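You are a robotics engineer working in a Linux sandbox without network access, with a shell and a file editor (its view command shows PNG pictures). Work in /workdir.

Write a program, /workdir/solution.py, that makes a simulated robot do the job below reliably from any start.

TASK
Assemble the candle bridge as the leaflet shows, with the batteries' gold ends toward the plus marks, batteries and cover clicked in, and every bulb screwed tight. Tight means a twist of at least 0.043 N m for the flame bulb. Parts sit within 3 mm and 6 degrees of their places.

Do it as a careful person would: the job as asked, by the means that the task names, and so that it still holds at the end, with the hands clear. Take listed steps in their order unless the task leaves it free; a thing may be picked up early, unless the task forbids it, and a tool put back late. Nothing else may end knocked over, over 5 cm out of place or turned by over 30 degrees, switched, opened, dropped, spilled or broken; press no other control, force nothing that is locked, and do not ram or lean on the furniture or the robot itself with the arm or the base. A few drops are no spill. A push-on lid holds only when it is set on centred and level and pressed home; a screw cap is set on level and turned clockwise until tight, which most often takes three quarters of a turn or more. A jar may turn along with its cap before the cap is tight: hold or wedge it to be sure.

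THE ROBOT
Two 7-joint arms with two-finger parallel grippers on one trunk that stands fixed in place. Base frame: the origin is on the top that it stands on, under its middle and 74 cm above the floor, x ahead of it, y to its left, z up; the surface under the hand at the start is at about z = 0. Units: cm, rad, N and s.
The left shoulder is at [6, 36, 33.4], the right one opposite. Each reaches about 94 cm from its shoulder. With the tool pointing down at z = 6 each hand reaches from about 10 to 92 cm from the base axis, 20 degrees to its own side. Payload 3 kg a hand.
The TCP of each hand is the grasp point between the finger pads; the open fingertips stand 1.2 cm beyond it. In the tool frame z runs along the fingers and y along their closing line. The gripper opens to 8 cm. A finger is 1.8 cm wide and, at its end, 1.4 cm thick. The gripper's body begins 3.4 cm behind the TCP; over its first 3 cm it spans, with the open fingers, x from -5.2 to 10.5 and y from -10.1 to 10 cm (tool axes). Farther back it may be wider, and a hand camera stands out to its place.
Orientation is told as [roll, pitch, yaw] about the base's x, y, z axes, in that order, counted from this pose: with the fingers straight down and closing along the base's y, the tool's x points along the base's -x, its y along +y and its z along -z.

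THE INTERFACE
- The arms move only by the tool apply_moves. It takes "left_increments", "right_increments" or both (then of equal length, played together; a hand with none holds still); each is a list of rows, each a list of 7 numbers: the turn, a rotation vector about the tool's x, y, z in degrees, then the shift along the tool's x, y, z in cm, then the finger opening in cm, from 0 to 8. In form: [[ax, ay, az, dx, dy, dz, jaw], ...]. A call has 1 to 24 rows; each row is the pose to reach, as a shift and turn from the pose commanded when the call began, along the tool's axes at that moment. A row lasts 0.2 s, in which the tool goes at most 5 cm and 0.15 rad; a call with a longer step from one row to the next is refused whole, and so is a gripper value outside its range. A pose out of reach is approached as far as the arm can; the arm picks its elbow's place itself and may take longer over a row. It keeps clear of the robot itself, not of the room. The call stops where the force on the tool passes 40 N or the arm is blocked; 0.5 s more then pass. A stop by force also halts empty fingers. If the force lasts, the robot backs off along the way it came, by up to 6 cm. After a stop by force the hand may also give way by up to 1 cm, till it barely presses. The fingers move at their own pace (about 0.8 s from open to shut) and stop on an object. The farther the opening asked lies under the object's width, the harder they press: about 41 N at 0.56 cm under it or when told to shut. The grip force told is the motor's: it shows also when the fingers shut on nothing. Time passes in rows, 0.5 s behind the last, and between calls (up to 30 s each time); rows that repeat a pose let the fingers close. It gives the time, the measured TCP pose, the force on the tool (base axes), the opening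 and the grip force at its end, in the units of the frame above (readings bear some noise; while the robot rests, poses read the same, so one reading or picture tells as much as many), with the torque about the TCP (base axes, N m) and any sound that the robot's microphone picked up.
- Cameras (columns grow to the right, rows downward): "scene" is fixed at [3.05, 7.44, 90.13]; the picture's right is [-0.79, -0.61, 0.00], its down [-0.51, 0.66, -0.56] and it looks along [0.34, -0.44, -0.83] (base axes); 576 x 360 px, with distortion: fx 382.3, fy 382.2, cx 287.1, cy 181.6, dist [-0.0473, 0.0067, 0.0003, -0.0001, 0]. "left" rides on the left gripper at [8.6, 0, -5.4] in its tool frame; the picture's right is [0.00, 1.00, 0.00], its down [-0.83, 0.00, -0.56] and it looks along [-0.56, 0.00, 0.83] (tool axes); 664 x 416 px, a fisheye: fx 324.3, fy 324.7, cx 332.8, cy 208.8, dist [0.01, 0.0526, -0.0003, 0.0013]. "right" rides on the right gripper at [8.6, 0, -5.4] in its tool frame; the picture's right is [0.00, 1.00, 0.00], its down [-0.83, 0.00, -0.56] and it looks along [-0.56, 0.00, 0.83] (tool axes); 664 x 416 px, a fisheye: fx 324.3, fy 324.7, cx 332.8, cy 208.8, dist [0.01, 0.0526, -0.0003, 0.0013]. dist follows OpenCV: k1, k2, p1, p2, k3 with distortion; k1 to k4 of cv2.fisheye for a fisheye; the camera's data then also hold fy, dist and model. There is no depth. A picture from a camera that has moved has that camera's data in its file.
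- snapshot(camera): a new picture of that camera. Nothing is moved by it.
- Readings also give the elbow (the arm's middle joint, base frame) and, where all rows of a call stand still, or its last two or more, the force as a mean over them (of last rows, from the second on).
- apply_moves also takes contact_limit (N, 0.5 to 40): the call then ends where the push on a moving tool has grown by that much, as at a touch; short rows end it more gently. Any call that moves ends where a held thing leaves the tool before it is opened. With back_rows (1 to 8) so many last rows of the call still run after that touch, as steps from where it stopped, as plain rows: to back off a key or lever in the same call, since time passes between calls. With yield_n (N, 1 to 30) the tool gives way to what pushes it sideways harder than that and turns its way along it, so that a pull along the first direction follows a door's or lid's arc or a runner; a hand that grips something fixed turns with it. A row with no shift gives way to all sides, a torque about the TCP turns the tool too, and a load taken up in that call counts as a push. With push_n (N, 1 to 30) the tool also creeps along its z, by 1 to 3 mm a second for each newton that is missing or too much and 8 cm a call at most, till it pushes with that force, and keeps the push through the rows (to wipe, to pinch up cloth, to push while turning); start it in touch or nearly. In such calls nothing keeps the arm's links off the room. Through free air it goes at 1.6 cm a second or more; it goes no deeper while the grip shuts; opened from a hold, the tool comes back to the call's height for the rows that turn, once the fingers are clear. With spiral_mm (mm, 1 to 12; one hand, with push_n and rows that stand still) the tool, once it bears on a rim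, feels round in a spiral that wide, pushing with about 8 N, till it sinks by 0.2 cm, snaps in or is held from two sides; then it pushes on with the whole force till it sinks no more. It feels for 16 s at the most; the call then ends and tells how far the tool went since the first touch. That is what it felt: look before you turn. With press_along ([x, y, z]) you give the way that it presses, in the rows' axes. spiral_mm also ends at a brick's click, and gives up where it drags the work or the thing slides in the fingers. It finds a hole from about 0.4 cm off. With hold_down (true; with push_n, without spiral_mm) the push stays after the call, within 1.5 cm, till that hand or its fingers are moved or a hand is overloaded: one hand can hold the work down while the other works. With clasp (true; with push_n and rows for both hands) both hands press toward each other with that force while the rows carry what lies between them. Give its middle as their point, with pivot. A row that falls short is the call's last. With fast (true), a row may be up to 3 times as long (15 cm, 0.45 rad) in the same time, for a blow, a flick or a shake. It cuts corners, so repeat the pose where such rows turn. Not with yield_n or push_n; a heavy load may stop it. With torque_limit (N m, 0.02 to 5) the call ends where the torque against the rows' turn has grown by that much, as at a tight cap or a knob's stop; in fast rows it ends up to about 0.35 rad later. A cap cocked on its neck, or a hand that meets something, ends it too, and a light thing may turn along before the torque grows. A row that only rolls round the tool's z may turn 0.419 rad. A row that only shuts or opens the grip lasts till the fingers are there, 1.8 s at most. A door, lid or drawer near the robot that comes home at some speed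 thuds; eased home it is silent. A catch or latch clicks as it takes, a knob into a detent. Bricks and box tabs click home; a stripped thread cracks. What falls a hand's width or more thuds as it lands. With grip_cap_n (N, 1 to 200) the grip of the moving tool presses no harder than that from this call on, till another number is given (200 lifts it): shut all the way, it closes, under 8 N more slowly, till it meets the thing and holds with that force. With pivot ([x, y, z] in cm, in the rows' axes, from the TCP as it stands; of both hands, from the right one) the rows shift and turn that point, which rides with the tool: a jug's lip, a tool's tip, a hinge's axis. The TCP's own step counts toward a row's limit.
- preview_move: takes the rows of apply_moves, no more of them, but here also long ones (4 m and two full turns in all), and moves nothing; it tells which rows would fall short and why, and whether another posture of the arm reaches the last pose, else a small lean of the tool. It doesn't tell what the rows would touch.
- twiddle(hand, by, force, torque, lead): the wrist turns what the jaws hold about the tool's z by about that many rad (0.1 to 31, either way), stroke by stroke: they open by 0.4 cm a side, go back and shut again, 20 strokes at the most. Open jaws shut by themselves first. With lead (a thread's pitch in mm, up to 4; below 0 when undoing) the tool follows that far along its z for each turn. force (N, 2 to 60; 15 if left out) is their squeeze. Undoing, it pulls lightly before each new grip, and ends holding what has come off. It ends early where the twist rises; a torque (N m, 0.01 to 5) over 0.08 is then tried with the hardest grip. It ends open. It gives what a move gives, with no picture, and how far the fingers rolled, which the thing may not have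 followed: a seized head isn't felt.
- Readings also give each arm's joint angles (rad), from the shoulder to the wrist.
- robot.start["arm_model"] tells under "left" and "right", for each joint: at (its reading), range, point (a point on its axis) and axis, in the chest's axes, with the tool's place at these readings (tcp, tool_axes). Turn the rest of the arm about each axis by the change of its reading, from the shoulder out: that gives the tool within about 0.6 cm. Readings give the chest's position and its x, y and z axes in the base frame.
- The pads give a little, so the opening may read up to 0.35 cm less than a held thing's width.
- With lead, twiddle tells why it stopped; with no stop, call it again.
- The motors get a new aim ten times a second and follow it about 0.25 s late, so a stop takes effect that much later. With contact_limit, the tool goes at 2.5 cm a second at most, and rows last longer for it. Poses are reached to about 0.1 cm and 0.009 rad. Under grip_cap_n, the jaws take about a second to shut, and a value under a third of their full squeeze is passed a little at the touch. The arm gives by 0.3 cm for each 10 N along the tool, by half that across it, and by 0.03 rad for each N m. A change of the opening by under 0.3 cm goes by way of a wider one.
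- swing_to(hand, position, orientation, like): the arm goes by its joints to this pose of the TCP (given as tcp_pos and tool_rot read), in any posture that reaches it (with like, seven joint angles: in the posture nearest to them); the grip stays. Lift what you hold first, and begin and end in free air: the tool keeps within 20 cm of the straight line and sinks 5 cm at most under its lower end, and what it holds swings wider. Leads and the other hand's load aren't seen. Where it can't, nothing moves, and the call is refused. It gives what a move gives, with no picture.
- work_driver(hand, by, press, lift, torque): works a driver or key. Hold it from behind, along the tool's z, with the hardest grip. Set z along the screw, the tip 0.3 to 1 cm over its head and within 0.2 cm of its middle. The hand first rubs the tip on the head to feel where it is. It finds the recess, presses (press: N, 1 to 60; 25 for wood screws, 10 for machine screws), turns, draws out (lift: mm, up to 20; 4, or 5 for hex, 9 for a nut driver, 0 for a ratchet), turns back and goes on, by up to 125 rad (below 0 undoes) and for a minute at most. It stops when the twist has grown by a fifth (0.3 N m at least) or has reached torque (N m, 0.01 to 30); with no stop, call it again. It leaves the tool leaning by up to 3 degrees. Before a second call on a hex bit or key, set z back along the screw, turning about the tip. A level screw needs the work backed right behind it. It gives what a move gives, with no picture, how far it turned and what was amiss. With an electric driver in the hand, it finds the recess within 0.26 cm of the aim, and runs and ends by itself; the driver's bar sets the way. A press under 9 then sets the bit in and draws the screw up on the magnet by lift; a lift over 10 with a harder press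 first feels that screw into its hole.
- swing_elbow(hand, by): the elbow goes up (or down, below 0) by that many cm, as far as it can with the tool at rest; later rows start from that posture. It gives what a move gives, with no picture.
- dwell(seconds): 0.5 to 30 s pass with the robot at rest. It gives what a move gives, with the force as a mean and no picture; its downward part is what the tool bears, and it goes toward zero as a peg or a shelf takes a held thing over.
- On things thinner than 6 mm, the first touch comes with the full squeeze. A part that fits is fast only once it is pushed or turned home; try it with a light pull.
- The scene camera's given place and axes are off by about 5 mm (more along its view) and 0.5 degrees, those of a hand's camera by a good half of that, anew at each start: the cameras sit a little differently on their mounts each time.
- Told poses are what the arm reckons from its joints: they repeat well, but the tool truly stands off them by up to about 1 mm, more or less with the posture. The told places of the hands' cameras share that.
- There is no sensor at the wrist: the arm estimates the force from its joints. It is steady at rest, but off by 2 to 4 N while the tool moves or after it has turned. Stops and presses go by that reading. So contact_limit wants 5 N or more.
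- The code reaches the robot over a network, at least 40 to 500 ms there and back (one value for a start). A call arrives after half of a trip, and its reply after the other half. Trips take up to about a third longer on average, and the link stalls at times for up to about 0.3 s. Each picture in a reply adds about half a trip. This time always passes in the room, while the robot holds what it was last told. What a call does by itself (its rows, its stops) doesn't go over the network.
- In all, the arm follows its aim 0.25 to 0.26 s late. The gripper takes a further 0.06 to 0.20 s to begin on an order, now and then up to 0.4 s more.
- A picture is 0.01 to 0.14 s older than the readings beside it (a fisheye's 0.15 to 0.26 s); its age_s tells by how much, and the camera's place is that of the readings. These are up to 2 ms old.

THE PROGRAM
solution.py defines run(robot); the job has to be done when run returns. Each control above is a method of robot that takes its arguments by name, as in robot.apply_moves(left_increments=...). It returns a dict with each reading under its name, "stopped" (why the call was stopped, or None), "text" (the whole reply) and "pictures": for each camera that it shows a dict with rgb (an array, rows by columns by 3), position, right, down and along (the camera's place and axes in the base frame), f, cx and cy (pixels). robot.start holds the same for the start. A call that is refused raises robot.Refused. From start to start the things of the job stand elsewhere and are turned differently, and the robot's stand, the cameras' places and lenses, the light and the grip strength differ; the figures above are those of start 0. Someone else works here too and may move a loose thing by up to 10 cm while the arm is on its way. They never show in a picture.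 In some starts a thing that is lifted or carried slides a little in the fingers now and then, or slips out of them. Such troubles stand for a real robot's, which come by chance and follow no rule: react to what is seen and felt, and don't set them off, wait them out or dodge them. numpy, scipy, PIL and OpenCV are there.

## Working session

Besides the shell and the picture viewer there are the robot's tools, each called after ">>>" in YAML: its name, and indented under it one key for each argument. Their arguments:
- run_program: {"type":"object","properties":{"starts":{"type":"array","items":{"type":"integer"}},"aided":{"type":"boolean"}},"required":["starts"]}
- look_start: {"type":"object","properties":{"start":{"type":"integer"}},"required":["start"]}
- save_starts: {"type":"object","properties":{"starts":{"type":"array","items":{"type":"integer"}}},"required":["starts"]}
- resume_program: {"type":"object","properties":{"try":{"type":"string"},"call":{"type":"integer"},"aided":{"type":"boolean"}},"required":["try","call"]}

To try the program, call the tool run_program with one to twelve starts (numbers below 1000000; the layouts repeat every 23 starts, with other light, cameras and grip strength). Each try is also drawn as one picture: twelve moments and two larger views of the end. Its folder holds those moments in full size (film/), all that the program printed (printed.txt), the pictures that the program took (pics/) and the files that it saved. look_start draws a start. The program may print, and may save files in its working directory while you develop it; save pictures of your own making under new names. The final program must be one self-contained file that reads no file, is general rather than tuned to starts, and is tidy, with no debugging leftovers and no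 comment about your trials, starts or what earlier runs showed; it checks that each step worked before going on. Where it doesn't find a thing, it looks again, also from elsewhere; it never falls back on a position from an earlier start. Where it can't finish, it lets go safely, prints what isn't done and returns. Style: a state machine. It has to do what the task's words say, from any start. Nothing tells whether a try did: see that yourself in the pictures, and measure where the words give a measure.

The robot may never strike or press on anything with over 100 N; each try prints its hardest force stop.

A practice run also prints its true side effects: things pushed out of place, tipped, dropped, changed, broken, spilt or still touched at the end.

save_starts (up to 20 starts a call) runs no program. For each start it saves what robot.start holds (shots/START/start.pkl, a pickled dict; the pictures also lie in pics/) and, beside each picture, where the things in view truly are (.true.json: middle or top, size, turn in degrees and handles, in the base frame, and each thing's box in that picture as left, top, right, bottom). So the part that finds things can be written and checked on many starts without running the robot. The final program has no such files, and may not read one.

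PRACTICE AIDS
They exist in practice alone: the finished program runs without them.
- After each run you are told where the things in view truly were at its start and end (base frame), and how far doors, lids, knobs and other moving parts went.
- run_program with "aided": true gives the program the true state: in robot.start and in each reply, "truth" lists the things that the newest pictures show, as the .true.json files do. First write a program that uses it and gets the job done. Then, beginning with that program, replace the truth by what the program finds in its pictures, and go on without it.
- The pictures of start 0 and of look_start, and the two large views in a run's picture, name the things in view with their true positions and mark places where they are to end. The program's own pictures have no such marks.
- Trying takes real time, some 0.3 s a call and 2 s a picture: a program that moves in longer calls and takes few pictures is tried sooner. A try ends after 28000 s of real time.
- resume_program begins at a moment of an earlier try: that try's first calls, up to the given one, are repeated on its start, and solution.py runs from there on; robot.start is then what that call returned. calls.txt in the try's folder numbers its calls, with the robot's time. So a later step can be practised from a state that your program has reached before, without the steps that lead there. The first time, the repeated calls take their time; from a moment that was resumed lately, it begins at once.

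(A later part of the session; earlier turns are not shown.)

```bash
cd /workdir; cat src/h_plan.py
```

```text
# ---------------------------------------------------------------- grips

LEANS = np.radians([0, 15, -15, 30, -30, 45, -45, 60, -60, 75, -75, 90, -90])
YAWS = np.radians(np.arange(0, 360, 15))
GAP = 1.0      # by so much the fingers stand wider than a part that they come to
SLACK = 0.4    # and at least by so much when they leave it
STROKE = 1.2   # rad by which the wrist turns a bulb at a time


class Grip(namedtuple("Grip", "pose width cost aside askew", defaults=[0.0, 0.0])):
    """The tool in the part's frame, the width that the fingers close on, and how little the grip is liked. Where
    room is short, the hand comes down `aside` from there or `askew`, and the closing fingers draw the part square."""

    @property
    def opening(self):
        return self.width + GAP + 2 * abs(self.aside)


def grip_at(point, axes, on_pad, width, cost=0.0):
    """The grip that lays a point (x, z) of the pads on a point of the part."""
    return Grip(Pose(vec(*point) - axes @ vec(on_pad[0], 0, on_pad[1]), axes), width, cost)


def side_grips(along, width, cost=0.0):
    """Grips across a round part: with the pads' middle, or with their end where the table is near."""
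    return [*(grip_at((0, 0, along), tool_axes(0, lean), (0, 0.3), width, cost) for lean in LEANS[:9]),
            *(grip_at((0, 0, along), tool_axes(0, lean), (0.25 * np.sign(lean), 0.75), width, cost + 0.1) for lean in LEANS[5:])]


GRIPS = {
    BATTERY: [*(grip_at((0, 0, 0), turn(vec(1, 0, 0), side * np.pi / 2), (0, 0.85), 4.95) for side in (1, -1)),
              *side_grips(0, 2.5, 0.5), *side_grips(1.6, 2.5, 2.0)[3:], *side_grips(-1.6, 2.5, 2.0)[3:]],
    COVER: [*(grip_at((3.1, 0, 0.95), tool_axes(yaw), (0, 0.9), 4.0) for yaw in (0, np.pi)),
            *(grip_at((x, 0, 0.4), tool_axes(0, lean), (0, 0.3), 4.0, 0.5 + 0.1 * abs(x))
              for x in (0, 4.5, -4.5) for lean in LEANS[[0, 3, 4, 5]])],
    RING: [grip_at((0, 0, 0.25 * abs(lean)), tool_axes(0, lean), (np.clip(-1.2 * lean, -0.55, 0.55), 0.85), 3.8, abs(lean))
           for lean in LEANS[:7]],
    SLEEVE: [*side_grips(1.9, 2.2), *side_grips(0.6, 2.2, 0.3)],
    BULB: [grip_at((0, 0, -0.1), TOOL_DOWN, (0, 0.3), 1.95), *side_grips(-0.1, 1.95, 1.5)[1:]],
}
for flat, askew in ((RING, 0), (BATTERY, 0), (COVER, 0), (COVER, 0.3)):
    GRIPS[flat] += [grip._replace(cost=grip.cost + 1.5 + 3 * askew, aside=side, askew=side * askew)
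                    for grip in GRIPS[flat] if grip.width > 3 and not grip.aside for side in (1, -1)]


def alike(kind, pose, spins=24):
    """All the poses in which a part would lie as it does in this one."""
    if not kind.is_round:
        return [pose, pose.rolled(np.pi)]
    poses = []
    for z in (pose.R[:, 2], -pose.R[:, 2])[:1 + (kind in (RING, SLEEVE))]:
        y = unit(cross(z, UP if abs(z[2]) < 0.7 else vec(1, 0, 0)))
        poses += [Pose(pose.p, R) for R in np.column_stack([cross(y, z), y, z]) @ turn(UP, np.arange(spins) * 2 * np.pi / spins)]
    return poses


# ---------------------------------------------------------------- planning

class Trouble(Exception):
    """A step did not go as it should, or can't be done."""


# A hand's pose at its work, the pose from which it goes straight there, the one it goes on to, and a posture.
Stance = namedtuple("Stance", "cost hand pose before after q")
Transfer = namedtuple("Transfer", "cost part grip pick place goals seat", defaults=[None])


def tilt_cost(R):
    tilt = np.arccos(np.clip(-R[..., 2, 2], -1, 1))
    return np.where(tilt < 1.6, 1.5 * tilt ** 2, np.inf)


def crowding(clearance, wanted):
    return np.where(clearance > 0.05, 2 * np.maximum(1 - clearance / wanted, 0) ** 2, np.inf)


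def placed(points, p, R):
    """The points of a hand at each of its poses."""
    return points @ np.swapaxes(R, 1, 2) + p[:, None]


def pick_choices(part, grip, spins):
    tool = grip.pose.times(Pose(vec(0, grip.aside, 0), turn(vec(1, 0, 0), grip.askew)))
    tools = [pose.times(tool) for pose in alike(part.kind, part.pose, spins)]
    return [(0.0, tool, tool.backed(4), tool.raised(2)) for tool in tools]


def along_bulb(kind, tool):
    """Whether a tool, given in the part's frame, holds a bulb so that the wrist can turn it in."""
    return kind is BULB and tool.R[2, 2] < -0.998 and norm(tool.local(np.zeros(3))[:2]) < 0.15


def place_choices(kind, goals, grip):
    """`goals` lists (cost, pose of the part, height from which it comes down)."""
    stroke = STROKE * along_bulb(kind, grip.pose)
    return [(cost, tool, tool.raised(height), tool.rolled(stroke)) for cost, goal, height in goals
            for tool in (pose.times(grip.pose) for pose in alike(kind, goal))]


def spot_goals(kind, spot):
    """The ways to lay a part down at a spot on the table."""
    goals = []
    for axes in [LYING] if kind is BATTERY else stances(kind):
        place = spot + (0.05 - (kind.corners @ axes[2]).min()) * UP
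        yaws = np.arange(4) * np.pi / 4 if axes is LYING or kind is COVER else [0.0]
        goals += [(0.0, Pose(place, turn(UP, yaw) @ axes), 4.0) for yaw in yaws]
    return goals


class Planner:
    """Chooses grips, stances and routes that the arms reach and that keep clear of the scene."""

    def __init__(self, scene, arms):
        self.scene, self.arms = scene, arms
        self.shunned = []

    def is_shunned(self, stance):
        return any(stance.hand == other.hand and norm(stance.pose.p - other.pose.p) < 0.5
                   and np.trace(stance.pose.R.T @ other.pose.R) > 2.96 for other in self.shunned)

    def arm_room(self, hand, q):
        middles, radii = self.arms[hand].balls(q)
        gaps = [self.scene.distance(middles, within=10), middles[..., 2], norm(middles[..., :2] - OTHER_BASE[hand]) - 13,
                norm(middles - OTHER_SHOULDER[hand]) - vec(11, 11, 11, 11, 11, 8.5, 8.5)]
        return (np.min(gaps, 0) - radii).min(-1)

    def stances(self, choices, opening, but=None, hands=HANDS):
        """The workable ones among choices of (cost, pose, before, after), for any of the hands, the best first."""
        p, R = stacked([choice[1] for choice in choices])
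        costs = tilt_cost(R) + [choice[0] for choice in choices]
        for points, wanted in ((PALM_POINTS[:60], 0.05), (finger_points(opening), 0.8), (PALM_POINTS, 1.5)):
            left = np.flatnonzero(np.isfinite(costs))
            costs[left] += crowding(self.scene.clearance(placed(points, p[left], R[left]), but), wanted)
        left, found = np.flatnonzero(np.isfinite(costs)), []
        for hand in hands if len(left) else ():
            q, strain = self.arms[hand].easiest(p[left], R[left])
            totals = (costs[left] + strain + crowding(self.arm_room(hand, q), 2.0)
                      + crowding(norm(p[left, :2] - OTHER_BASE[hand]) - 19, 11))
            found += [Stance(total, hand, *choices[i][1:], posture) for i, total, posture in zip(left, totals, q) if total < np.inf]
        return sorted(found, key=lambda stance: stance.cost)

    def along(self, hand, q, *poses):
        """The posture in which the arm ends if it goes straight through the poses from q; None if it can't."""
        steps = line(poses)
        track, through = self.arms[hand].follow(q, steps)
        palms = placed(PALM_POINTS, *stacked(steps))
        if through and min(self.scene.clearance(palms).min(), self.arm_room(hand, track).min()) > 0:
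            return track[-1]

    def best(self, stances):
        """The best of the stances from which the arm gets on to its poses before and after, in some posture;
        it is better still if it gets on farther straight."""
        chosen, least = None, np.inf
        for stance in itertools.filterfalse(self.is_shunned, stances):
            arm, way_in = self.arms[stance.hand], unit(stance.before.p - stance.pose.p)
            if stance.cost > least:
                break
            for q in itertools.chain([stance.q], arm.others(stance.pose)):
                cost = stance.cost + arm.strain(q) - arm.strain(stance.q)
                if cost < least and all(self.reaches(stance, q, end) for end in (stance.before, stance.after)):
                    cost += 1.0 * (not self.reaches(stance, q, stance.before.shifted(5 * way_in)))
                    if cost < least:
                        chosen, least = stance._replace(q=q, cost=cost), cost - 0.2
        return chosen

    def reaches(self, stance, q, pose):
        return self.along(stance.hand, q, stance.pose, pose) is not None

    def transfer(self, parts, goals, hands=HANDS, spins=24):
        """The best way for one hand to take one of the parts to one of the goals, or None."""
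        kind = parts[0].kind
        grips = GRIPS[kind]

        def least_tilt(poses):
            axes = np.array([pose.R for one in poses for pose in alike(kind, one)])
            return np.array([tilt_cost(axes @ grip.pose.R).min() for grip in grips])

        @functools.cache
        def options(number, part):
            grip = grips[number]
            if part:
                return self.stances(pick_choices(part, grip, spins), grip.opening, part, hands)
            return self.stances(place_choices(kind, goals, grip), grip.width + SLACK, None, hands)

        @functools.cache
        def best(number, part, hand):
            return self.best(stance for stance in options(number, part) if stance.hand == hand)

        placing = least_tilt([goal for _, goal, _ in goals]) + [grip.cost for grip in grips]
        bounds = [(bound, number, part) for part in parts for number, bound in enumerate(placing + least_tilt([part.pose]))]
        chosen, least = None, np.inf
        for (bound, number, part), hand in itertools.product(sorted(bounds, key=lambda entry: entry[0]), hands):
            if bound < least and options(number, None):
                costs = [min((s.cost for s in options(number, at) if s.hand == hand), default=np.inf) for at in (part, None)]
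                if grips[number].cost + sum(costs) < least and best(number, part, hand) and best(number, None, hand):
                    pick, place = best(number, part, hand), best(number, None, hand)
                    cost = grips[number].cost + pick.cost + place.cost
                    if cost < least:
                        chosen, least = Transfer(cost, part, grips[number], pick, place, goals), cost - 0.2
        return chosen

    def seat_goals(self, seat):
        pose = self.scene.part_at(seat).pose
        return [(cost, pose.raised(drop), max(seat.entry - drop, 0) + 1) for drop, cost in seat.drops.items()]

    def set_aside(self, part, onward):
        """A transfer of the part to a free spot, from which it can go on to the goals `onward`, if there are any."""
        if not any(self.best(self.stances(pick_choices(part, grip, 72), grip.opening, part)) for grip in GRIPS[part.kind]):
            return None
        for spot in self.scene.free_spots(part):
            goals = spot_goals(part.kind, spot)
            transfer = self.transfer([part], goals) or self.transfer([part], goals, spins=72)
            if transfer:
                before, part.pose = part.pose, transfer.place.pose.times(transfer.grip.pose.inverse())
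                goes_on = not onward or self.transfer([part], onward)
                part.pose = before
                if goes_on:
                    return transfer

    def next_transfer(self, seat):
        """The transfer that fills the seat, else one that prepares that, else None."""
        parts = [part for part in self.scene.loose if part.kind is seat.kind]
        free = [part for part in parts if not self.scene.lying_on(part)]
        goals = self.seat_goals(seat)
        direct = free and self.transfer(free, goals)
        if not (direct and (direct.cost < 7 or direct.part.set_aside)):
            near = {other: None for part in parts for other in self.scene.in_the_way(part) if not direct}
            hiding = [other for other in self.scene.loose if other.foot > 0.6 and not parts]
            for part in (*free, *near, *hiding):
                transfer = part.set_aside < 2 and self.set_aside(part, part in free and goals)
                if transfer:
                    return transfer
        return direct and direct._replace(seat=seat)

    def placing(self, transfer, held):
        """The stance in which a held part is let go as planned, or else at a free spot; what it is laid on;
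        and its pose there. The hand makes up for a slight swing of the part in the fingers only where it has room."""
        grips = [transfer.grip._replace(pose=held.pose.inverse(), cost=0)]
        if transfer.grip.pose.gap(grips[0].pose)[1] < 0.1:
            grips.append(transfer.grip._replace(pose=Pose(held.pose.p, transfer.grip.pose.R.T).inverse(), cost=1))
        planned = (self.seat_goals(transfer.seat), self.scene.bridge) if transfer.seat else (transfer.goals, self.scene.mat)
        spots = ((spot_goals(held.kind, spot), self.scene.mat) for spot in self.scene.free_spots(transfer.part))
        for goals, support in (planned, *spots):
            choices = [(cost + grip.cost, *poses) for grip in grips for cost, *poses in place_choices(held.kind, goals, grip)]
            stance = self.best(self.stances(choices, transfer.grip.width + SLACK, None, [transfer.pick.hand]))
            if stance:
                return stance, support, support.pose.inverse().times(stance.pose.times(held.pose))
        raise Trouble(f"no place for the {held.kind.name}")

    def has_room(self, hand, tool, opening, but=None):
        return bool(self.stances([(0, tool, tool, tool)], opening, but, [hand]))

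    def over(self, seat, hand, height, leans, opening, lead_in, stroke=0.0):
        """The best stance, by choice of the given hand, with the lowest edge of the fingertips so high over the
        middle of a seated part."""
        point = self.scene.part_at(seat).pose.raised(height).p
        yaws = heading(self.scene.bridge.pose.R[:, 0]) + YAWS
        tools = [grip_at(point, tool_axes(yaw, lean), (-0.9 * np.sign(lean), 1.2), 0).pose for yaw in yaws for lean in leans]
        stances = self.stances([(0, tool, tool.raised(lead_in), tool.rolled(stroke)) for tool in tools], opening, seat)
        stance = self.best(sorted((s._replace(cost=s.cost + 0.7 * (s.hand != hand)) for s in stances), key=lambda s: s.cost))
        if not stance:
            self.shunned.clear()
            raise Trouble(f"no hand gets to the {seat.name}")
        return stance


class Route:
    """Finds postures through which an arm swings from one posture to another, with some points of its hand clear."""

    def __init__(self, planner, hand, start, goal, points):
        self.planner, self.hand, self.arm, self.points = planner, hand, planner.arms[hand], points
        self.ends = np.array([start, goal])
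        self.random = np.random.default_rng(len(planner.shunned))

    def rooms(self, q):
        """The room of the hand, of the arm, and over parts that may have come to stand anywhere."""
        points = placed(self.points, *self.arm.joints(q)[2:])
        shoulders = np.min([norm(points - arm.shoulder).min(1) for arm in self.planner.arms.values()], 0) - 12
        arm = np.minimum(self.planner.arm_room(self.hand, q), shoulders) + 1
        return np.stack([self.planner.scene.clearance(points), arm, points[..., 2].min(1) - 6], 1)

    def no_tighter(self, postures, q):
        """Which of the postures leave as much room as q does, or enough."""
        rooms = self.rooms(np.vstack([q, postures]))
        return (rooms[1:] > np.minimum(rooms[0], 1.2) - 0.1).all(1) & np.isfinite(self.arm.strain(postures, 0.02)), rooms[1:]

    def passable(self, a, b, gain):
        """A swing may be tight only near ends that are; it has to gain so much room for each cm away from them."""
        count = max(norm(self.arm.pose(a).p - self.arm.pose(b).p) / 1.5, np.abs(a - b).max() / 0.1) + 3
        for way in (np.linspace(a, b, int(count / 4) + 3), np.linspace(a, b, int(count))):
            places, rooms = self.arm.joints(way)[2], self.rooms(way)
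            eased = rooms[[0, -1]] - 0.15 + gain * norm(places[:, None] - places[[0, -1]])[..., None]
            if (rooms < np.minimum(1.8, eased.min(1))).any():
                return False
        return True

    def rise(self, q):
        """Steps straight up."""
        pose = self.arm.pose(q)
        track = self.arm.follow(q, line([pose, pose.at_height(max(30, pose.p[2]))], 4.0))[0]
        return track[self.no_tighter(track, q)[0]]

    def climb(self, q):
        """Short steps by the joints toward the open space ahead of the shoulder."""
        chain = [q]
        for _ in range(18):
            here = chain[-1]
            tries = here + self.random.normal(size=(200, 7)) * self.random.uniform(0.02, 0.2, (200, 1))
            places = self.arm.joints(tries)[2]
            offsets = places - self.arm.shoulder
            cost = (np.abs(offsets[:, 2]) + 0.4 * np.abs(norm(offsets[:, :2]) - 42) + 0.1 * np.abs(offsets[:, 1])
                    + 3 * self.arm.strain(tries) + 2 * norm(tries - self.ends.mean(0))
                    + 3 * np.maximum(norm(places - self.arm.pose(here).p) - 4, 0))
            best = cost.argsort()[:50:2]
            free, rooms = self.no_tighter(tries[best], q)
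            ranked = tries[best[free][np.argsort(cost[best[free]] - 2 * rooms[free, 0])]]
            chain += itertools.islice((there for there in ranked if self.passable(here, there, 0)), 1)
        return chain[1:]

    def crossing(self, a, b):
        """The postures, if any, by way of which the arm gets from a to b; None if there are none."""
        if self.passable(a, b, 0.15):
            return []
        tries = (a + b) / 2 + self.random.normal(size=(100, 7)) * np.linspace(0.05, 0.7, 100)[:, None]
        roomy = tries[(self.rooms(tries) > 1.8).all(1) & np.isfinite(self.arm.strain(tries))]
        return next(([q] for q in roomy if self.passable(a, q, 0.15) and self.passable(q, b, 0.15)), None)

    def cut_short(self, q, chain):
        """The chain of postures after q without those that can be left out; None if it is barred."""
        for number in reversed(range(len(chain))):
            if self.passable(q, chain[number], 0.15 if number else 0):
                rest = self.cut_short(chain[number], chain[number + 1:]) if number + 1 < len(chain) else []
                return None if rest is None else [chain[number], *rest]

    def find(self):
        start, goal = self.ends
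        if self.passable(start, goal, 0.15):
            return [goal]
        for ascent in (self.rise, self.climb, self.climb, self.climb):
            up, down = [start, *ascent(start)], [goal, *ascent(goal)]
            crossing = self.crossing(up[-1], down[-1])
            route = crossing is not None and self.cut_short(start, [*up[1:], *crossing, *down[::-1]])
            if route:
                return route
```

```bash
cd /workdir; cat src/g_scene.py src/i_hand.py
```

```text
# ---------------------------------------------------------------- the scene

# What the hands keep away from: the space under the leaflet, the wall, and the next workplace to the left.
BEHIND_LEAFLET = Kind("leaflet", [box((0, 20), (-21, 21), (-1, 29.7), spacing=30)])
SURROUNDINGS = Kind("surroundings", [box((36, 60), (-150, 150), (0, 150), spacing=90),
                                     box((-17, 17), (45, 110), (0, 3), spacing=90),
                                     box((-17, 17), (52, 110), (0, 16), spacing=90),
                                     box((16, 36), (50, 110), (0, 27), spacing=90)])
BASES = {"left": vec(6, 36), "right": vec(6, -36)}
OTHER_BASE = {"left": BASES["right"], "right": BASES["left"]}
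OTHER_SHOULDER = {"left": vec(12.1, -32.6, 33.4), "right": vec(12.1, 32.6, 33.4)}   # while that arm is parked


class Seat:
    """Where a part is to end, in the bridge's frame. From `entry` above that the part meets the bridge,
    and `drops` tells how little each height above it is liked as the one at which the part is let go."""

    def __init__(self, kind, place, entry, drops):
        self.kind, self.entry, self.drops = kind, entry, drops
        self.pose = Pose(vec(*place), LYING if kind is BATTERY else np.eye(3))
        self.name = f"{kind.name} at {place[0]:+.0f} cm"
        self.empty()

    def empty(self):
        """Rings and sleeves are fast once they are on; the other parts have to be pressed or turned home."""
        self.filled, self.fast, self.done = False, self.kind in (RING, SLEEVE), False


def leaflet_steps():
    """The seats in the leaflet's order; the outer posts come first, which leaves the hand most room."""
    return [*(Seat(BATTERY, (x, BOX_Y, 2.6), 1.7, {0.95: 0, 1.85: 0.3}) for x in (-2.8, 2.8)),
            Seat(COVER, (0, BOX_Y, 2.75), 2.7, {0.65: 0, 1.2: 1.5, 2.6: 5}),
            *(Seat(RING, (x, y, top - POST_LENGTH + 0.55), 7.0, {3.6: 0, 4.6: 0.25, 5.6: 0.5}) for x, y, top in POSTS),
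            *(Seat(SLEEVE, (x, y, top - POST_LENGTH + 4.0), 5.9, {0.6: 0, 2.0: 0.25, 3.6: 0.5}) for x, y, top in POSTS),
            *(Seat(BULB, (x, y, top + 1.6), 1.0, {0.6: 0}) for x, y, top in POSTS)]


class Scene:
    """What is known of the things on the table."""

    def __init__(self, bridge, mat, leaflet):
        self.bridge, self.mat, self.leaflet = bridge, mat, leaflet
        self.keep_out = [Thing(BEHIND_LEAFLET, leaflet.pose), Thing(SURROUNDINGS, mat.pose)]
        self.seats = leaflet_steps()
        self.loose = []
        self.clutter = Clutter()
        self.stale = True

    def take_stock(self, views, held):
        """Finds the loose parts that are still needed, besides the one that is held, and the clutter."""
        self.loose = []
        for kind in (COVER, SLEEVE, BATTERY, BULB, RING):
            count = sum(seat.kind is kind and not seat.filled for seat in self.seats) - bool(held and held.kind is kind)
            if count:
                self.loose += find(kind, count, views, self.things(), self.on_workplace, 0.12)
        self.clutter.update(views, self.things())
        self.stale = False

    def part_at(self, seat):
        return Thing(seat.kind, self.bridge.pose.times(seat.pose))

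    def things(self, *but):
        """All that may hide something or be in the way, but for the given things and seats."""
        seated = [self.part_at(seat) for seat in self.seats if seat.filled and seat not in but]
        return [thing for thing in (self.bridge, self.leaflet, *seated, *self.loose) if thing not in but]

    def on_workplace(self, places):
        local = self.mat.pose.local(places)[..., :2]
        return np.all((local > (-46, -54)) & (local < (36, 45)), -1)

    def distance(self, points, but=None, within=2.0):
        """How far the points lie from everything on the table, and from the scene camera's pole."""
        flat = points.reshape(-1, 3)
        x, y, z = np.ascontiguousarray(flat.T)
        level = Thing(but.kind, at_rest(but, 0.4) or but.pose).foot if isinstance(but, Thing) else 0
        gaps = np.minimum(self.clutter.distance(flat, level), np.hypot(x, y) - 3)
        for thing in (*self.things(but, self.leaflet), *self.keep_out):
            corners = thing.pose.apply(thing.kind.corners)
            low, high = corners.min(0) - within, corners.max(0) + within
            near = np.flatnonzero((x > low[0]) & (x < high[0]) & (y > low[1]) & (y < high[1]) & (z < high[2]))
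            if len(near):
                gaps[near] = np.minimum(gaps[near], thing.distance(flat[near], within))
        return np.minimum(gaps, within).reshape(points.shape[:-1])

    def clearance(self, points, but=None):
        """The least room that each row of points of a hand has, also from the table and the arms' bases."""
        z = points[..., 2]
        columns = [norm(points[..., :2] - base) - np.interp(z, (14, 16, 40, 50), (10, 8, 8, 0)) for base in BASES.values()]
        pole, table = norm(points[..., :2]) - 5.3, np.where(z < 0.1, -1, z + 0.8)
        return np.min([self.distance(points, but), *columns, pole, table], 0).min(-1)

    def lying_on(self, part):
        """The loose parts that would be taken along if this one were lifted."""
        lifted = [Thing(part.kind, part.pose.raised(by)) for by in (0.8, 2.0)]
        return [other for other in self.loose if other is not part and norm(other.pose.p - part.pose.p) < 10
                and any(overlap(thing, other) > 0.25 for thing in lifted)]

    def in_the_way(self, part):
        """The loose parts that lie on this one, else those close by, the nearest first."""
        near = [other for other in self.loose if other is not part and norm(other.pose.p - part.pose.p) < 11]
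        return self.lying_on(part) or sorted(near, key=lambda other: norm(other.pose.p - part.pose.p))

    def free_spots(self, part, count=8):
        """Bare places near the part that both hands reach, the best first."""
        points = FLOOR[::5, ::5][self.on_workplace(FLOOR[::5, ::5])]
        floor, above = (self.distance(points + z * UP, within=11) for z in (0.5, 6))
        radii = np.array([norm(points[:, :2] - base) for base in BASES.values()])
        cost = (0.15 * np.maximum(np.abs(radii - 53) - 20, 0).sum(0) - 0.4 * np.minimum(floor, 6) - 0.2 * above
                + 0.01 * norm(points - part.pose.p) + np.where((floor > part.kind.radius + 0.5) & (points[:, 0] > 12), 0, np.inf))
        spots = []
        while len(spots) < count and np.isfinite(cost.min()):
            spots.append(points[cost.argmin()])
            cost[norm(points - spots[-1]) < 7] = np.inf
        return spots


# ---------------------------------------------------------------- the robot

SQUEEZE = {BATTERY: 25, COVER: 25, RING: 20, SLEEVE: 20, BULB: 15}   # N
TIGHT = 0.06   # N m, with a margin over the twist that is asked for
PITCH = 1.5    # mm, of the bulbs' thread


class Refusal(Trouble):
    """The robot did not take a call."""


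class Link:
    """Passes calls on to the robot; keeps its newest readings and what its microphone has heard."""

    def __init__(self, robot):
        self.robot, self.readings, self.heard = robot, dict(robot.start), ""

    def call(self, control, **arguments):
        try:
            reply = getattr(self.robot, control)(**arguments)
        except self.robot.Refused as refusal:
            raise Refusal(f"{control} was refused: {refusal}") from None
        self.readings.update(reply)
        self.heard += "".join(row for row in reply["text"].splitlines() if row.startswith("heard"))
        return reply


class Hand:
    """One arm with its gripper and camera."""

    def __init__(self, link, name):
        self.link, self.name, self.jaw = link, name, 8.0
        self.held = None   # the part in the fingers, in the tool's frame
        start = link.readings
        self.arm = Arm(start["arm_model"][name], Pose(vec(*start["chest position"]), np.array(start["chest axes"]).T))
        self.camera = Camera(start["pictures"][name], self.pose)

    def reading(self, key):
        return np.array(self.link.readings[f"{self.name}_{key}"], float)

    @property
    def pose(self):
        return Pose(self.reading("tcp_pos"), Rotation.from_euler("xyz", self.reading("tool_rot")).as_matrix() @ TOOL_DOWN)

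    @property
    def q(self):
        return self.reading("joint angles")

    @property
    def opening(self):
        return float(self.reading("opening"))

    def play(self, poses, **options):
        """Plays the poses as rows, till a touch or the end of the arm's reach."""
        for first in range(0, len(poses), 24):
            steps = [self.pose.inverse().times(pose) for pose in poses[first:first + 24]]
            rows = [[*np.degrees(to_rotvec(step.R)).tolist(), *step.p.tolist(), self.jaw] for step in steps]
            reply = self.link.call("apply_moves", **{f"{self.name}_increments": rows}, **options)
            if reply["stopped"] and "as was asked" not in reply["stopped"]:
                raise Trouble(reply["stopped"])
            if reply["stopped"] or "out of reach" in reply["text"]:
                break

    def move(self, pose):
        self.play(line([self.pose, pose], 2.5))
        distance, angle = self.pose.gap(pose)
        if distance > 0.5 or angle > 0.06:
            raise Trouble("a pose is out of reach")

    def feel(self, pose, force, step=0.5):
        """Goes toward the pose till it meets something; tells by how much it fell short."""
        self.play(line([self.pose, pose], step), contact_limit=force)
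        return self.pose.gap(pose)[0]

    def set_jaw(self, opening, **options):
        self.jaw = min(float(opening), 8.0)
        self.play([self.pose] * 2, **options)

    def swing(self, q, pose=None, splits=4):
        """Goes by the joints to a posture. A swing that bows far off its straight line or is refused is halved;
        the shortest go by rows."""
        goal, middle = pose or self.arm.pose(q), (self.q + q) / 2
        way = self.arm.joints(np.linspace(self.q, q, 12))[2]
        if norm(way - np.linspace(way[0], way[-1], 12)).max() < 9 and way[[0, -1], 2].min() - way[:, 2].min() < 3:
            angles = Rotation.from_matrix(goal.R @ TOOL_DOWN).as_euler("xyz")
            with contextlib.suppress(Refusal):
                reply = self.link.call("swing_to", hand=self.name, position=goal.p.tolist(), orientation=angles.tolist(),
                                       like=q.tolist())
                if reply["stopped"]:
                    raise Trouble(reply["stopped"])
                return
        if splits and np.abs(q - middle).max() > 0.1:
            self.swing(middle, None, splits - 1)
            self.swing(q, pose, splits - 1)
        else:
            self.move(goal)
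            if np.abs(self.q - q).max() > 0.5:
                raise Trouble("the arm does not get into the posture")

    def look(self):
        self.link.call("dwell", seconds=0.5)
        rgb = self.link.call("snapshot", camera=self.name)["pictures"][self.name]["rgb"]
        return View(rgb, self.camera, self.pose, self.opening, self.held)

    def twist(self):
        """One stroke of turning a bulb clockwise; tells how far the fingers rolled, and whether it was tight."""
        reply = self.link.call("twiddle", hand=self.name, by=STROKE, force=SQUEEZE[BULB], torque=TIGHT, lead=PITCH)
        self.jaw = self.opening
        tight = "torque asked for" in (reply["stopped"] or "")
        return reply["fingers rolled"], tight
```

```bash
cd /workdir; cat src/j_job.py
```

```text
# ---------------------------------------------------------------- the job

SEEN = 0.2
PARKING = {"left": Pose(vec(21, 75, 42), tool_axes(1.0)), "right": Pose(vec(21, -75, 42), tool_axes(-1.0))}
# Where else to try a part that sits up on the rim of its seat: along the camera's view and across it.
SECOND_TRIES = [(0, 0), (0, 0), (0.2, 0), (-0.2, 0), (0, 0.2), (0, -0.2)]
MOST_SURVEYS, MOST_TROUBLES = 5, 30   # surveys for one seat, troubles in all

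State = enum.Enum("State", "SURVEY CHOOSE LOOK PICK CARRY ALIGN INSERT RELEASE CHECK PRESS SCREW RECOVER FINISH END")


def survey_poses(middle, number):
    """Hands and poses from which the cameras see the workplace; they differ from one survey to the next."""
    shift = vec(np.sin(2.4 * number), np.cos(2.4 * number)) * (3, 7) * (number > 0)
    for x, z, pitch, offsets in ((55, 40, 0.3, (40, 14, -14, -40)), (33, 42, 0.58, (-38, -13, 13, 38))):
        for offset in offsets:
            place = vec(x, middle + offset) + shift
            name = "left" if place[1] > (-12 if offset == max(offsets) else 0) else "right"
            yield name, Pose(vec(*place, z), tool_axes(np.clip(heading(place - BASES[name]), -0.7, 0.7), pitch))


def near(place, radius):
    return lambda places: norm((places - place)[..., :2]) < radius


class Job:
    """The state machine: each state is a method that does one step and names the next state."""

    def __init__(self, robot):
        self.link = Link(robot)
        self.hands = {name: Hand(self.link, name) for name in HANDS}
        self.hand = self.hands["left"]
        self.middle = np.mean([hand.pose.p[1] for hand in self.hands.values()])
        self.scene = self.planner = None
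        self.seat = self.transfer = self.stance = None
        self.support = self.goal = None   # what the held part is to be laid on, and its pose in that thing's frame
        self.grasp = None                 # the held part's pose in the tool's frame, as gripped or after a slide
        self.height = None                # of the part over its seat, as last seen
        self.surveys = self.idle_surveys = self.troubles = self.misses = 0

    def run(self):
        state = State.SURVEY
        while state is not State.END:
            try:
                state = self.step(state)
            except Trouble as trouble:
                print(f"{state.name.lower()}: {trouble}")
                self.troubles += 1
                state = State.CHOOSE if state is State.RECOVER and self.scene else State.RECOVER
            if self.troubles >= MOST_TROUBLES and state is not State.END:
                state = State.FINISH

    @property
    def held(self):
        return self.transfer and self.hands[self.transfer.pick.hand].held

    def step(self, state):
        return getattr(self, state.name.lower())()

    # ------------------------------------------------------------ moving

    def use(self, name):
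        """Takes a hand into work, with the other one out of its way."""
        for other in HANDS:
            if other != name:
                self.park(other)
        self.hand = self.hands[name]

    def park(self, name):
        self.hand = self.hands[name]
        if self.hand.pose.gap(PARKING[name])[0] > 2:
            self.travel(PARKING[name])

    def travel(self, pose, q=None):
        hand = self.hand
        if q is None:
            (q,), (strain,) = hand.arm.easiest(*stacked([pose]))
            if strain == np.inf:
                raise Trouble("no posture reaches that pose")
        points = [PALM_POINTS, finger_points(hand.opening)]
        if hand.held:
            points.append(hand.held.pose.apply(hand.held.kind.hull))
        route = Route(self.planner, hand.name, hand.q, q, np.vstack(points)).find() if self.planner else [q]
        if not route:
            raise Trouble("no clear route")
        for posture in route[:-1]:
            hand.swing(posture)
        hand.swing(q, pose)

    def farthest(self, q, start, ends):
        """The first of the ends that the arm reaches straight from the start, and its posture there."""
        for end in ends:
            posture = self.planner.along(self.hand.name, q, start, end)
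            if posture is not None:
                return end, posture
        return ends[-1], None

    def approach(self, stance, outposts):
        """Travels to the first of the outposts from which the hand can go straight on to the stance."""
        self.use(stance.hand)
        self.stance = stance
        self.travel(*self.farthest(stance.q, stance.pose, [*outposts, stance.before]))

    def withdraw(self, height):
        """Rises by that much, or as far as there is room."""
        pose = self.hand.pose
        ends = [pose.raised(share * height) for share in (1, 0.8, 0.6, 0.4)]
        self.hand.play(line([pose, self.farthest(self.hand.q, pose, [*ends, pose.raised(2)])[0]], 2.0))

    # ------------------------------------------------------------ seeing

    def shows(self, views, thing, *but):
        return (evidence(thing, views, self.scene.things(thing, *but)) or 0) > SEEN

    def locate_bridge(self, views):
        """Fits the bridge anew; if it isn't about where it was, it is looked for round about."""
        bridge = self.scene.bridge
        for attempt in range(4):
            if attempt == 1:
                found = candidates(BRIDGE, views, [self.scene.leaflet], near(bridge.pose.p, 16), 3)
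            if attempt and not found:
                break
            guess = found.pop(0) if attempt else Thing(BRIDGE, bridge.pose)
            before, bridge.pose = bridge.pose, guess.pose
            fit(bridge, views, (0.3, 0.3, 0.08, 0, 0, 0.015), self.scene.things(bridge), span=10)
            if agreement(bridge, views, self.scene.things(bridge)) > 0.48:
                return
            bridge.pose = before
        self.scene.stale = True
        raise Trouble("the bridge is not to be seen at its place")

    def locate(self, part, views):
        """Fits a loose part anew; if it isn't about where it was, it is looked for round about."""
        others, place = self.scene.things(part), part.pose.p
        if refine(part, views, others) and self.shows(views[-1:], part):
            return True
        for found in find(part.kind, 1, views[-1:], others, near(place, 14), SEEN):
            part.pose = found.pose
            return True
        self.scene.loose.remove(part)
        self.scene.stale = True
        return False

    def locate_held(self, view):
        """Fits the part in the fingers, where it may have slid down or swung a little."""
        held = self.held
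        if abs(self.hand.opening - self.transfer.grip.width) > 0.5:
            raise Trouble(f"the {held.kind.name} has left the fingers")
        part = Thing(held.kind, view.tool.times(self.grasp))
        fit(part, [View(view.rgb, view.camera, view.tool, view.opening)], (0.04, 0.04, 0.3, 0.02, 0.02, 0), span=10)
        held.pose = view.tool.inverse().times(part.pose)
        if held.pose.gap(self.grasp)[0] > 0.2:
            self.grasp = held.pose

    def height_on_seat(self, part, views):
        """How high the views show the part over its seat; None unless it is squarely there."""
        seated = part.pose = self.scene.part_at(self.seat).pose
        fit(part, views, (0.1, 0.1, 0.4, 0.03, 0.03, 0.03), self.scene.things(self.seat), span=16)
        offset, askew = part.pose.p - seated.p, norm(to_rotvec(motion(part.kind, seated, part.pose).R))
        if self.shows(views, part, self.seat) and norm(offset[:2]) < 0.4 and askew < (0.1 if self.seat.fast else 0.2):
            return offset[2]

    # ------------------------------------------------------------ the states

    def survey(self):
        """Looks over the whole workplace and takes stock."""
        if self.idle_surveys == MOST_SURVEYS:
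            return State.FINISH
        views, working = [], self.hand
        for name, pose in sorted(survey_poses(self.middle, self.surveys), key=lambda entry: entry[0] != working.name):
            with contextlib.suppress(Trouble):
                self.use(name)
                self.travel(pose)
                views.append(self.hand.look())
                self.hand.camera.tints.append(table_tint(views[-1].rgb))
        self.surveys += 1
        self.idle_surveys += 1
        if self.scene:
            self.locate_bridge(views)
            self.seat.filled = self.seat.filled or self.shows(views, self.scene.part_at(self.seat))
        else:
            bridges = candidates(BRIDGE, views, [], lambda places: np.abs(places[:, 0] - 32) < 40) if views else []
            if not bridges:
                return State.SURVEY
            calibrate(views, bridges[0])
            mat = find_mat(views)
            self.scene = Scene(bridges[0], mat, find_leaflet(views, mat))
            self.planner = Planner(self.scene, {name: hand.arm for name, hand in self.hands.items()})
        self.scene.take_stock(views, self.held)
        return State.CHOOSE

    def choose(self):
        """Takes up the leaflet's next step, and plans how a part gets there."""
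        self.stance = None
        self.seat = next((seat for seat in self.scene.seats if not seat.done), None)
        if not self.seat:
            return State.FINISH
        if self.scene.stale:
            return State.SURVEY
        if self.held:
            return State.CARRY
        if self.seat.filled:
            return State.CHECK
        self.transfer = self.planner.next_transfer(self.seat)
        if not self.transfer:
            print(f"no way to the {self.seat.name} yet")
            self.planner.shunned.clear()
            return State.SURVEY
        return State.LOOK

    def look(self):
        """Comes up to the part and measures it from close by."""
        part, grip, pick = self.transfer.part, self.transfer.grip, self.transfer.pick
        self.approach(pick, [pick.pose.backed(by) for by in (13, 10, 7)])
        self.hand.jaw, planned, views = grip.opening, part.pose, []
        for by in (7, 4):
            views.append(self.hand.look())
            if not self.locate(part, views):
                return State.CHOOSE
            tool = motion(part.kind, planned, part.pose).times(pick.pose)
            distance, angle = pick.pose.gap(tool)
            if distance > 1.5 or angle > 0.3 or not self.planner.has_room(pick.hand, tool, grip.opening, part):
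                return State.CHOOSE
            self.stance = pick._replace(pose=tool)
            self.hand.move(tool.backed(by))
        return State.PICK

    def pick(self):
        """Closes the fingers on the part and lifts it."""
        hand, part, grip = self.hand, self.transfer.part, self.transfer.grip
        if hand.feel(self.stance.pose, 10) > 0.3:
            raise Trouble(f"the hand met something on its way to the {part.kind.name}")
        hand.set_jaw(0, grip_cap_n=SQUEEZE[part.kind])
        if abs(hand.opening - grip.width) > 0.4:
            raise Trouble(f"the fingers closed to {hand.opening:.1f} cm at the {part.kind.name}")
        self.scene.loose.remove(part)
        error = hand.pose.inverse().times(self.stance.pose)
        self.grasp = grip.pose.inverse().nudged(np.hstack([error.p, to_rotvec(error.R)]) * (1, 0, 1, 0, 1, 0))
        hand.held = Thing(part.kind, self.grasp)
        self.withdraw(6)
        self.locate_held(hand.look())
        return State.CARRY

    def carry(self):
        """Brings the part over its place, in a stance that suits how it lies in the fingers."""
        self.use(self.transfer.pick.hand)
        self.stance = None
        stance, self.support, self.goal = self.planner.placing(self.transfer, self.held)
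        self.approach(stance, [stance.before.raised(by) for by in (5, 3)])
        self.misses = 0
        return State.ALIGN

    def aim(self):
        """The tool's pose at which the part is to be let go."""
        return self.support.pose.times(self.goal).times(self.held.pose.inverse())

    def align(self):
        """Measures the part in the fingers and the bridge, from higher up and from just over the place."""
        views, hover = [], norm(self.stance.before.p - self.stance.pose.p)
        for _ in range(2):
            views.append(self.hand.look())
            self.locate_held(views[-1])
            if self.support is self.scene.bridge:
                self.locate_bridge(views)
            distance, angle = self.aim().gap(self.stance.pose)
            if distance > 1.0 or angle > 0.12 or not self.planner.has_room(self.hand.name, self.aim(), self.hand.opening):
                self.troubles += 1
                return State.CARRY
            aside = self.aim().R[:, 1]
            along, across = SECOND_TRIES[self.misses]
            self.hand.move(self.aim().raised(hover).shifted(along * cross(aside, UP) + across * aside))
        return State.INSERT

    def insert(self):
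        """Lowers the part by feel; if it sits up on a rim, it is tried again a little aside."""
        hand, start = self.hand, self.hand.pose
        end = start.at_height(self.aim().p[2])
        depth = start.p[2] - end.p[2]
        gentle = start.raised(-min(depth, 1.6))
        if hand.feel(gentle, 6, 0.2) < 0.15 and depth > 1.6:
            hand.feel(end, 8)
        if hand.pose.p[2] - end.p[2] < max(0.5 * (depth - 1), 0.2):
            return State.SCREW if self.turns_in_place() else State.RELEASE
        hand.move(start)
        self.misses += 1
        if self.misses == len(SECOND_TRIES):
            raise Trouble(f"the {self.held.kind.name} does not go onto its place")
        return State.ALIGN

    def turns_in_place(self):
        """Whether the hand holds the bulb along its axis and has room for a stroke."""
        pose = self.hand.pose
        return (self.support is self.scene.bridge and along_bulb(self.held.kind, self.held.pose.inverse())
                and self.planner.along(self.hand.name, self.hand.q, pose, pose.rolled(STROKE)) is not None)

    def release(self):
        """Lets go and rises; a part that was only set aside is measured where it lies."""
        part, self.hand.held = Thing(self.held.kind, self.hand.pose.times(self.held.pose)), None
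        self.hand.set_jaw(self.hand.opening + 1.5 * SLACK)
        if self.support is self.scene.bridge:
            self.seat.filled = True
            self.withdraw(max(7, self.seat.entry + 1))
            return State.CHECK
        part.set_aside = self.transfer.part.set_aside + 1
        self.scene.loose.append(part)
        self.withdraw(8)
        self.locate(part, [self.hand.look()])
        return State.CHOOSE

    def check(self):
        """Looks whether the part sits on its seat, if need be from two places, and what is left to do to it."""
        seat, part, views = self.seat, self.scene.part_at(self.seat), []
        for lift in (2, 7):
            if views or norm(self.hand.pose.p - part.pose.p) > 16:
                self.approach(self.planner.over(seat, self.hand.name, max(seat.entry, 6) + lift, LEANS[:7], 6, 0), [])
            views.append(self.hand.look())
            self.locate_bridge(views)
            self.height = self.height_on_seat(part, views)
            if self.height is not None and self.height < (0.45 if seat.fast else 1.2):
                if not seat.fast:
                    return State.SCREW if seat.kind is BULB else State.PRESS
                seat.done, self.idle_surveys = True, 0
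                print(f"done: {seat.name}")
                return State.CHOOSE
        print(f"the {seat.name} is not on its seat")
        seat.empty()
        self.scene.loose.append(part)
        self.locate(part, views)
        return State.CHOOSE

    def press(self):
        """Presses a battery or the cover home with shut fingers."""
        top = (self.seat.kind.corners @ self.seat.pose.R[2]).max()
        stance = self.planner.over(self.seat, self.hand.name, top, LEANS[:5], 0, 2.5)
        self.approach(stance, [stance.before.raised(3)])
        hand = self.hand
        hand.set_jaw(0)
        self.link.heard = ""
        hand.move(stance.before)
        hand.feel(stance.pose.raised(-0.4), 16, 0.2)
        self.seat.fast = "snap" in self.link.heard or hand.pose.p[2] - stance.pose.p[2] < 0.2
        hand.move(stance.before)
        hand.jaw = 6.0
        self.withdraw(5)
        if not self.seat.fast:
            raise Trouble(f"the {self.seat.name} did not click in")
        return State.CHECK

    def screw(self):
        """Turns the bulb in, stroke by stroke, till two strokes in a row meet the twist of a tight one."""
        if not self.held:
            stance = self.planner.over(self.seat, self.hand.name, self.height - 1.0, [0], 3.2, 4.2, STROKE)
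            self.approach(stance, [stance.before.raised(3)])
            self.hand.set_jaw(3.2)
            self.hand.move(stance.before)
            self.hand.feel(stance.pose, 8)
        hand, pose, tight_strokes = self.hand, self.hand.pose, 0
        hand.held, self.seat.filled = None, True
        for _ in range(24):
            rolled, tight = hand.twist()
            tight_strokes = tight_strokes + 1 if tight else 0
            if tight_strokes == 2:
                self.seat.fast = True
                break
            pose = pose.raised(-0.1 * PITCH * rolled / (2 * np.pi))
            hand.move(pose)
        self.withdraw(7)
        if not self.seat.fast:
            raise Trouble(f"the {self.seat.name} does not get tight")
        return State.CHECK

    def recover(self):
        """Gets the hand clear after a trouble, and keeps from the stance in which it came."""
        hand, stance, self.stance = self.hand, self.stance, None
        if not self.scene:
            return State.SURVEY
        if stance:
            self.planner.shunned.append(stance)
        self.link.call("dwell", seconds=0.5)
        if hand.held and abs(hand.opening - self.transfer.grip.width) > 0.5:
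            hand.held, self.scene.stale = None, True
        if not hand.held:
            hand.set_jaw(max(hand.opening + GAP, 3))
        if hand.pose.p[2] < 24:
            self.withdraw(8)
        return State.CHOOSE

    def finish(self):
        """Lets go of what is held, takes the hands away and tells what is not done."""
        if self.held:
            with contextlib.suppress(Trouble):
                self.approach(self.transfer.pick, [])
                self.hand.feel(self.transfer.pick.pose, 6)
                self.hand.held = None
                self.hand.set_jaw(self.transfer.grip.opening)
                self.withdraw(8)
        for name in HANDS:
            with contextlib.suppress(Trouble):
                self.park(name)
        left = [seat.name for seat in (self.scene.seats if self.scene else leaflet_steps()) if not seat.done]
        print("not done: " + ", ".join(left) if left else "the candle bridge is assembled")
        return State.END


def run(robot):
    Job(robot).run()
```

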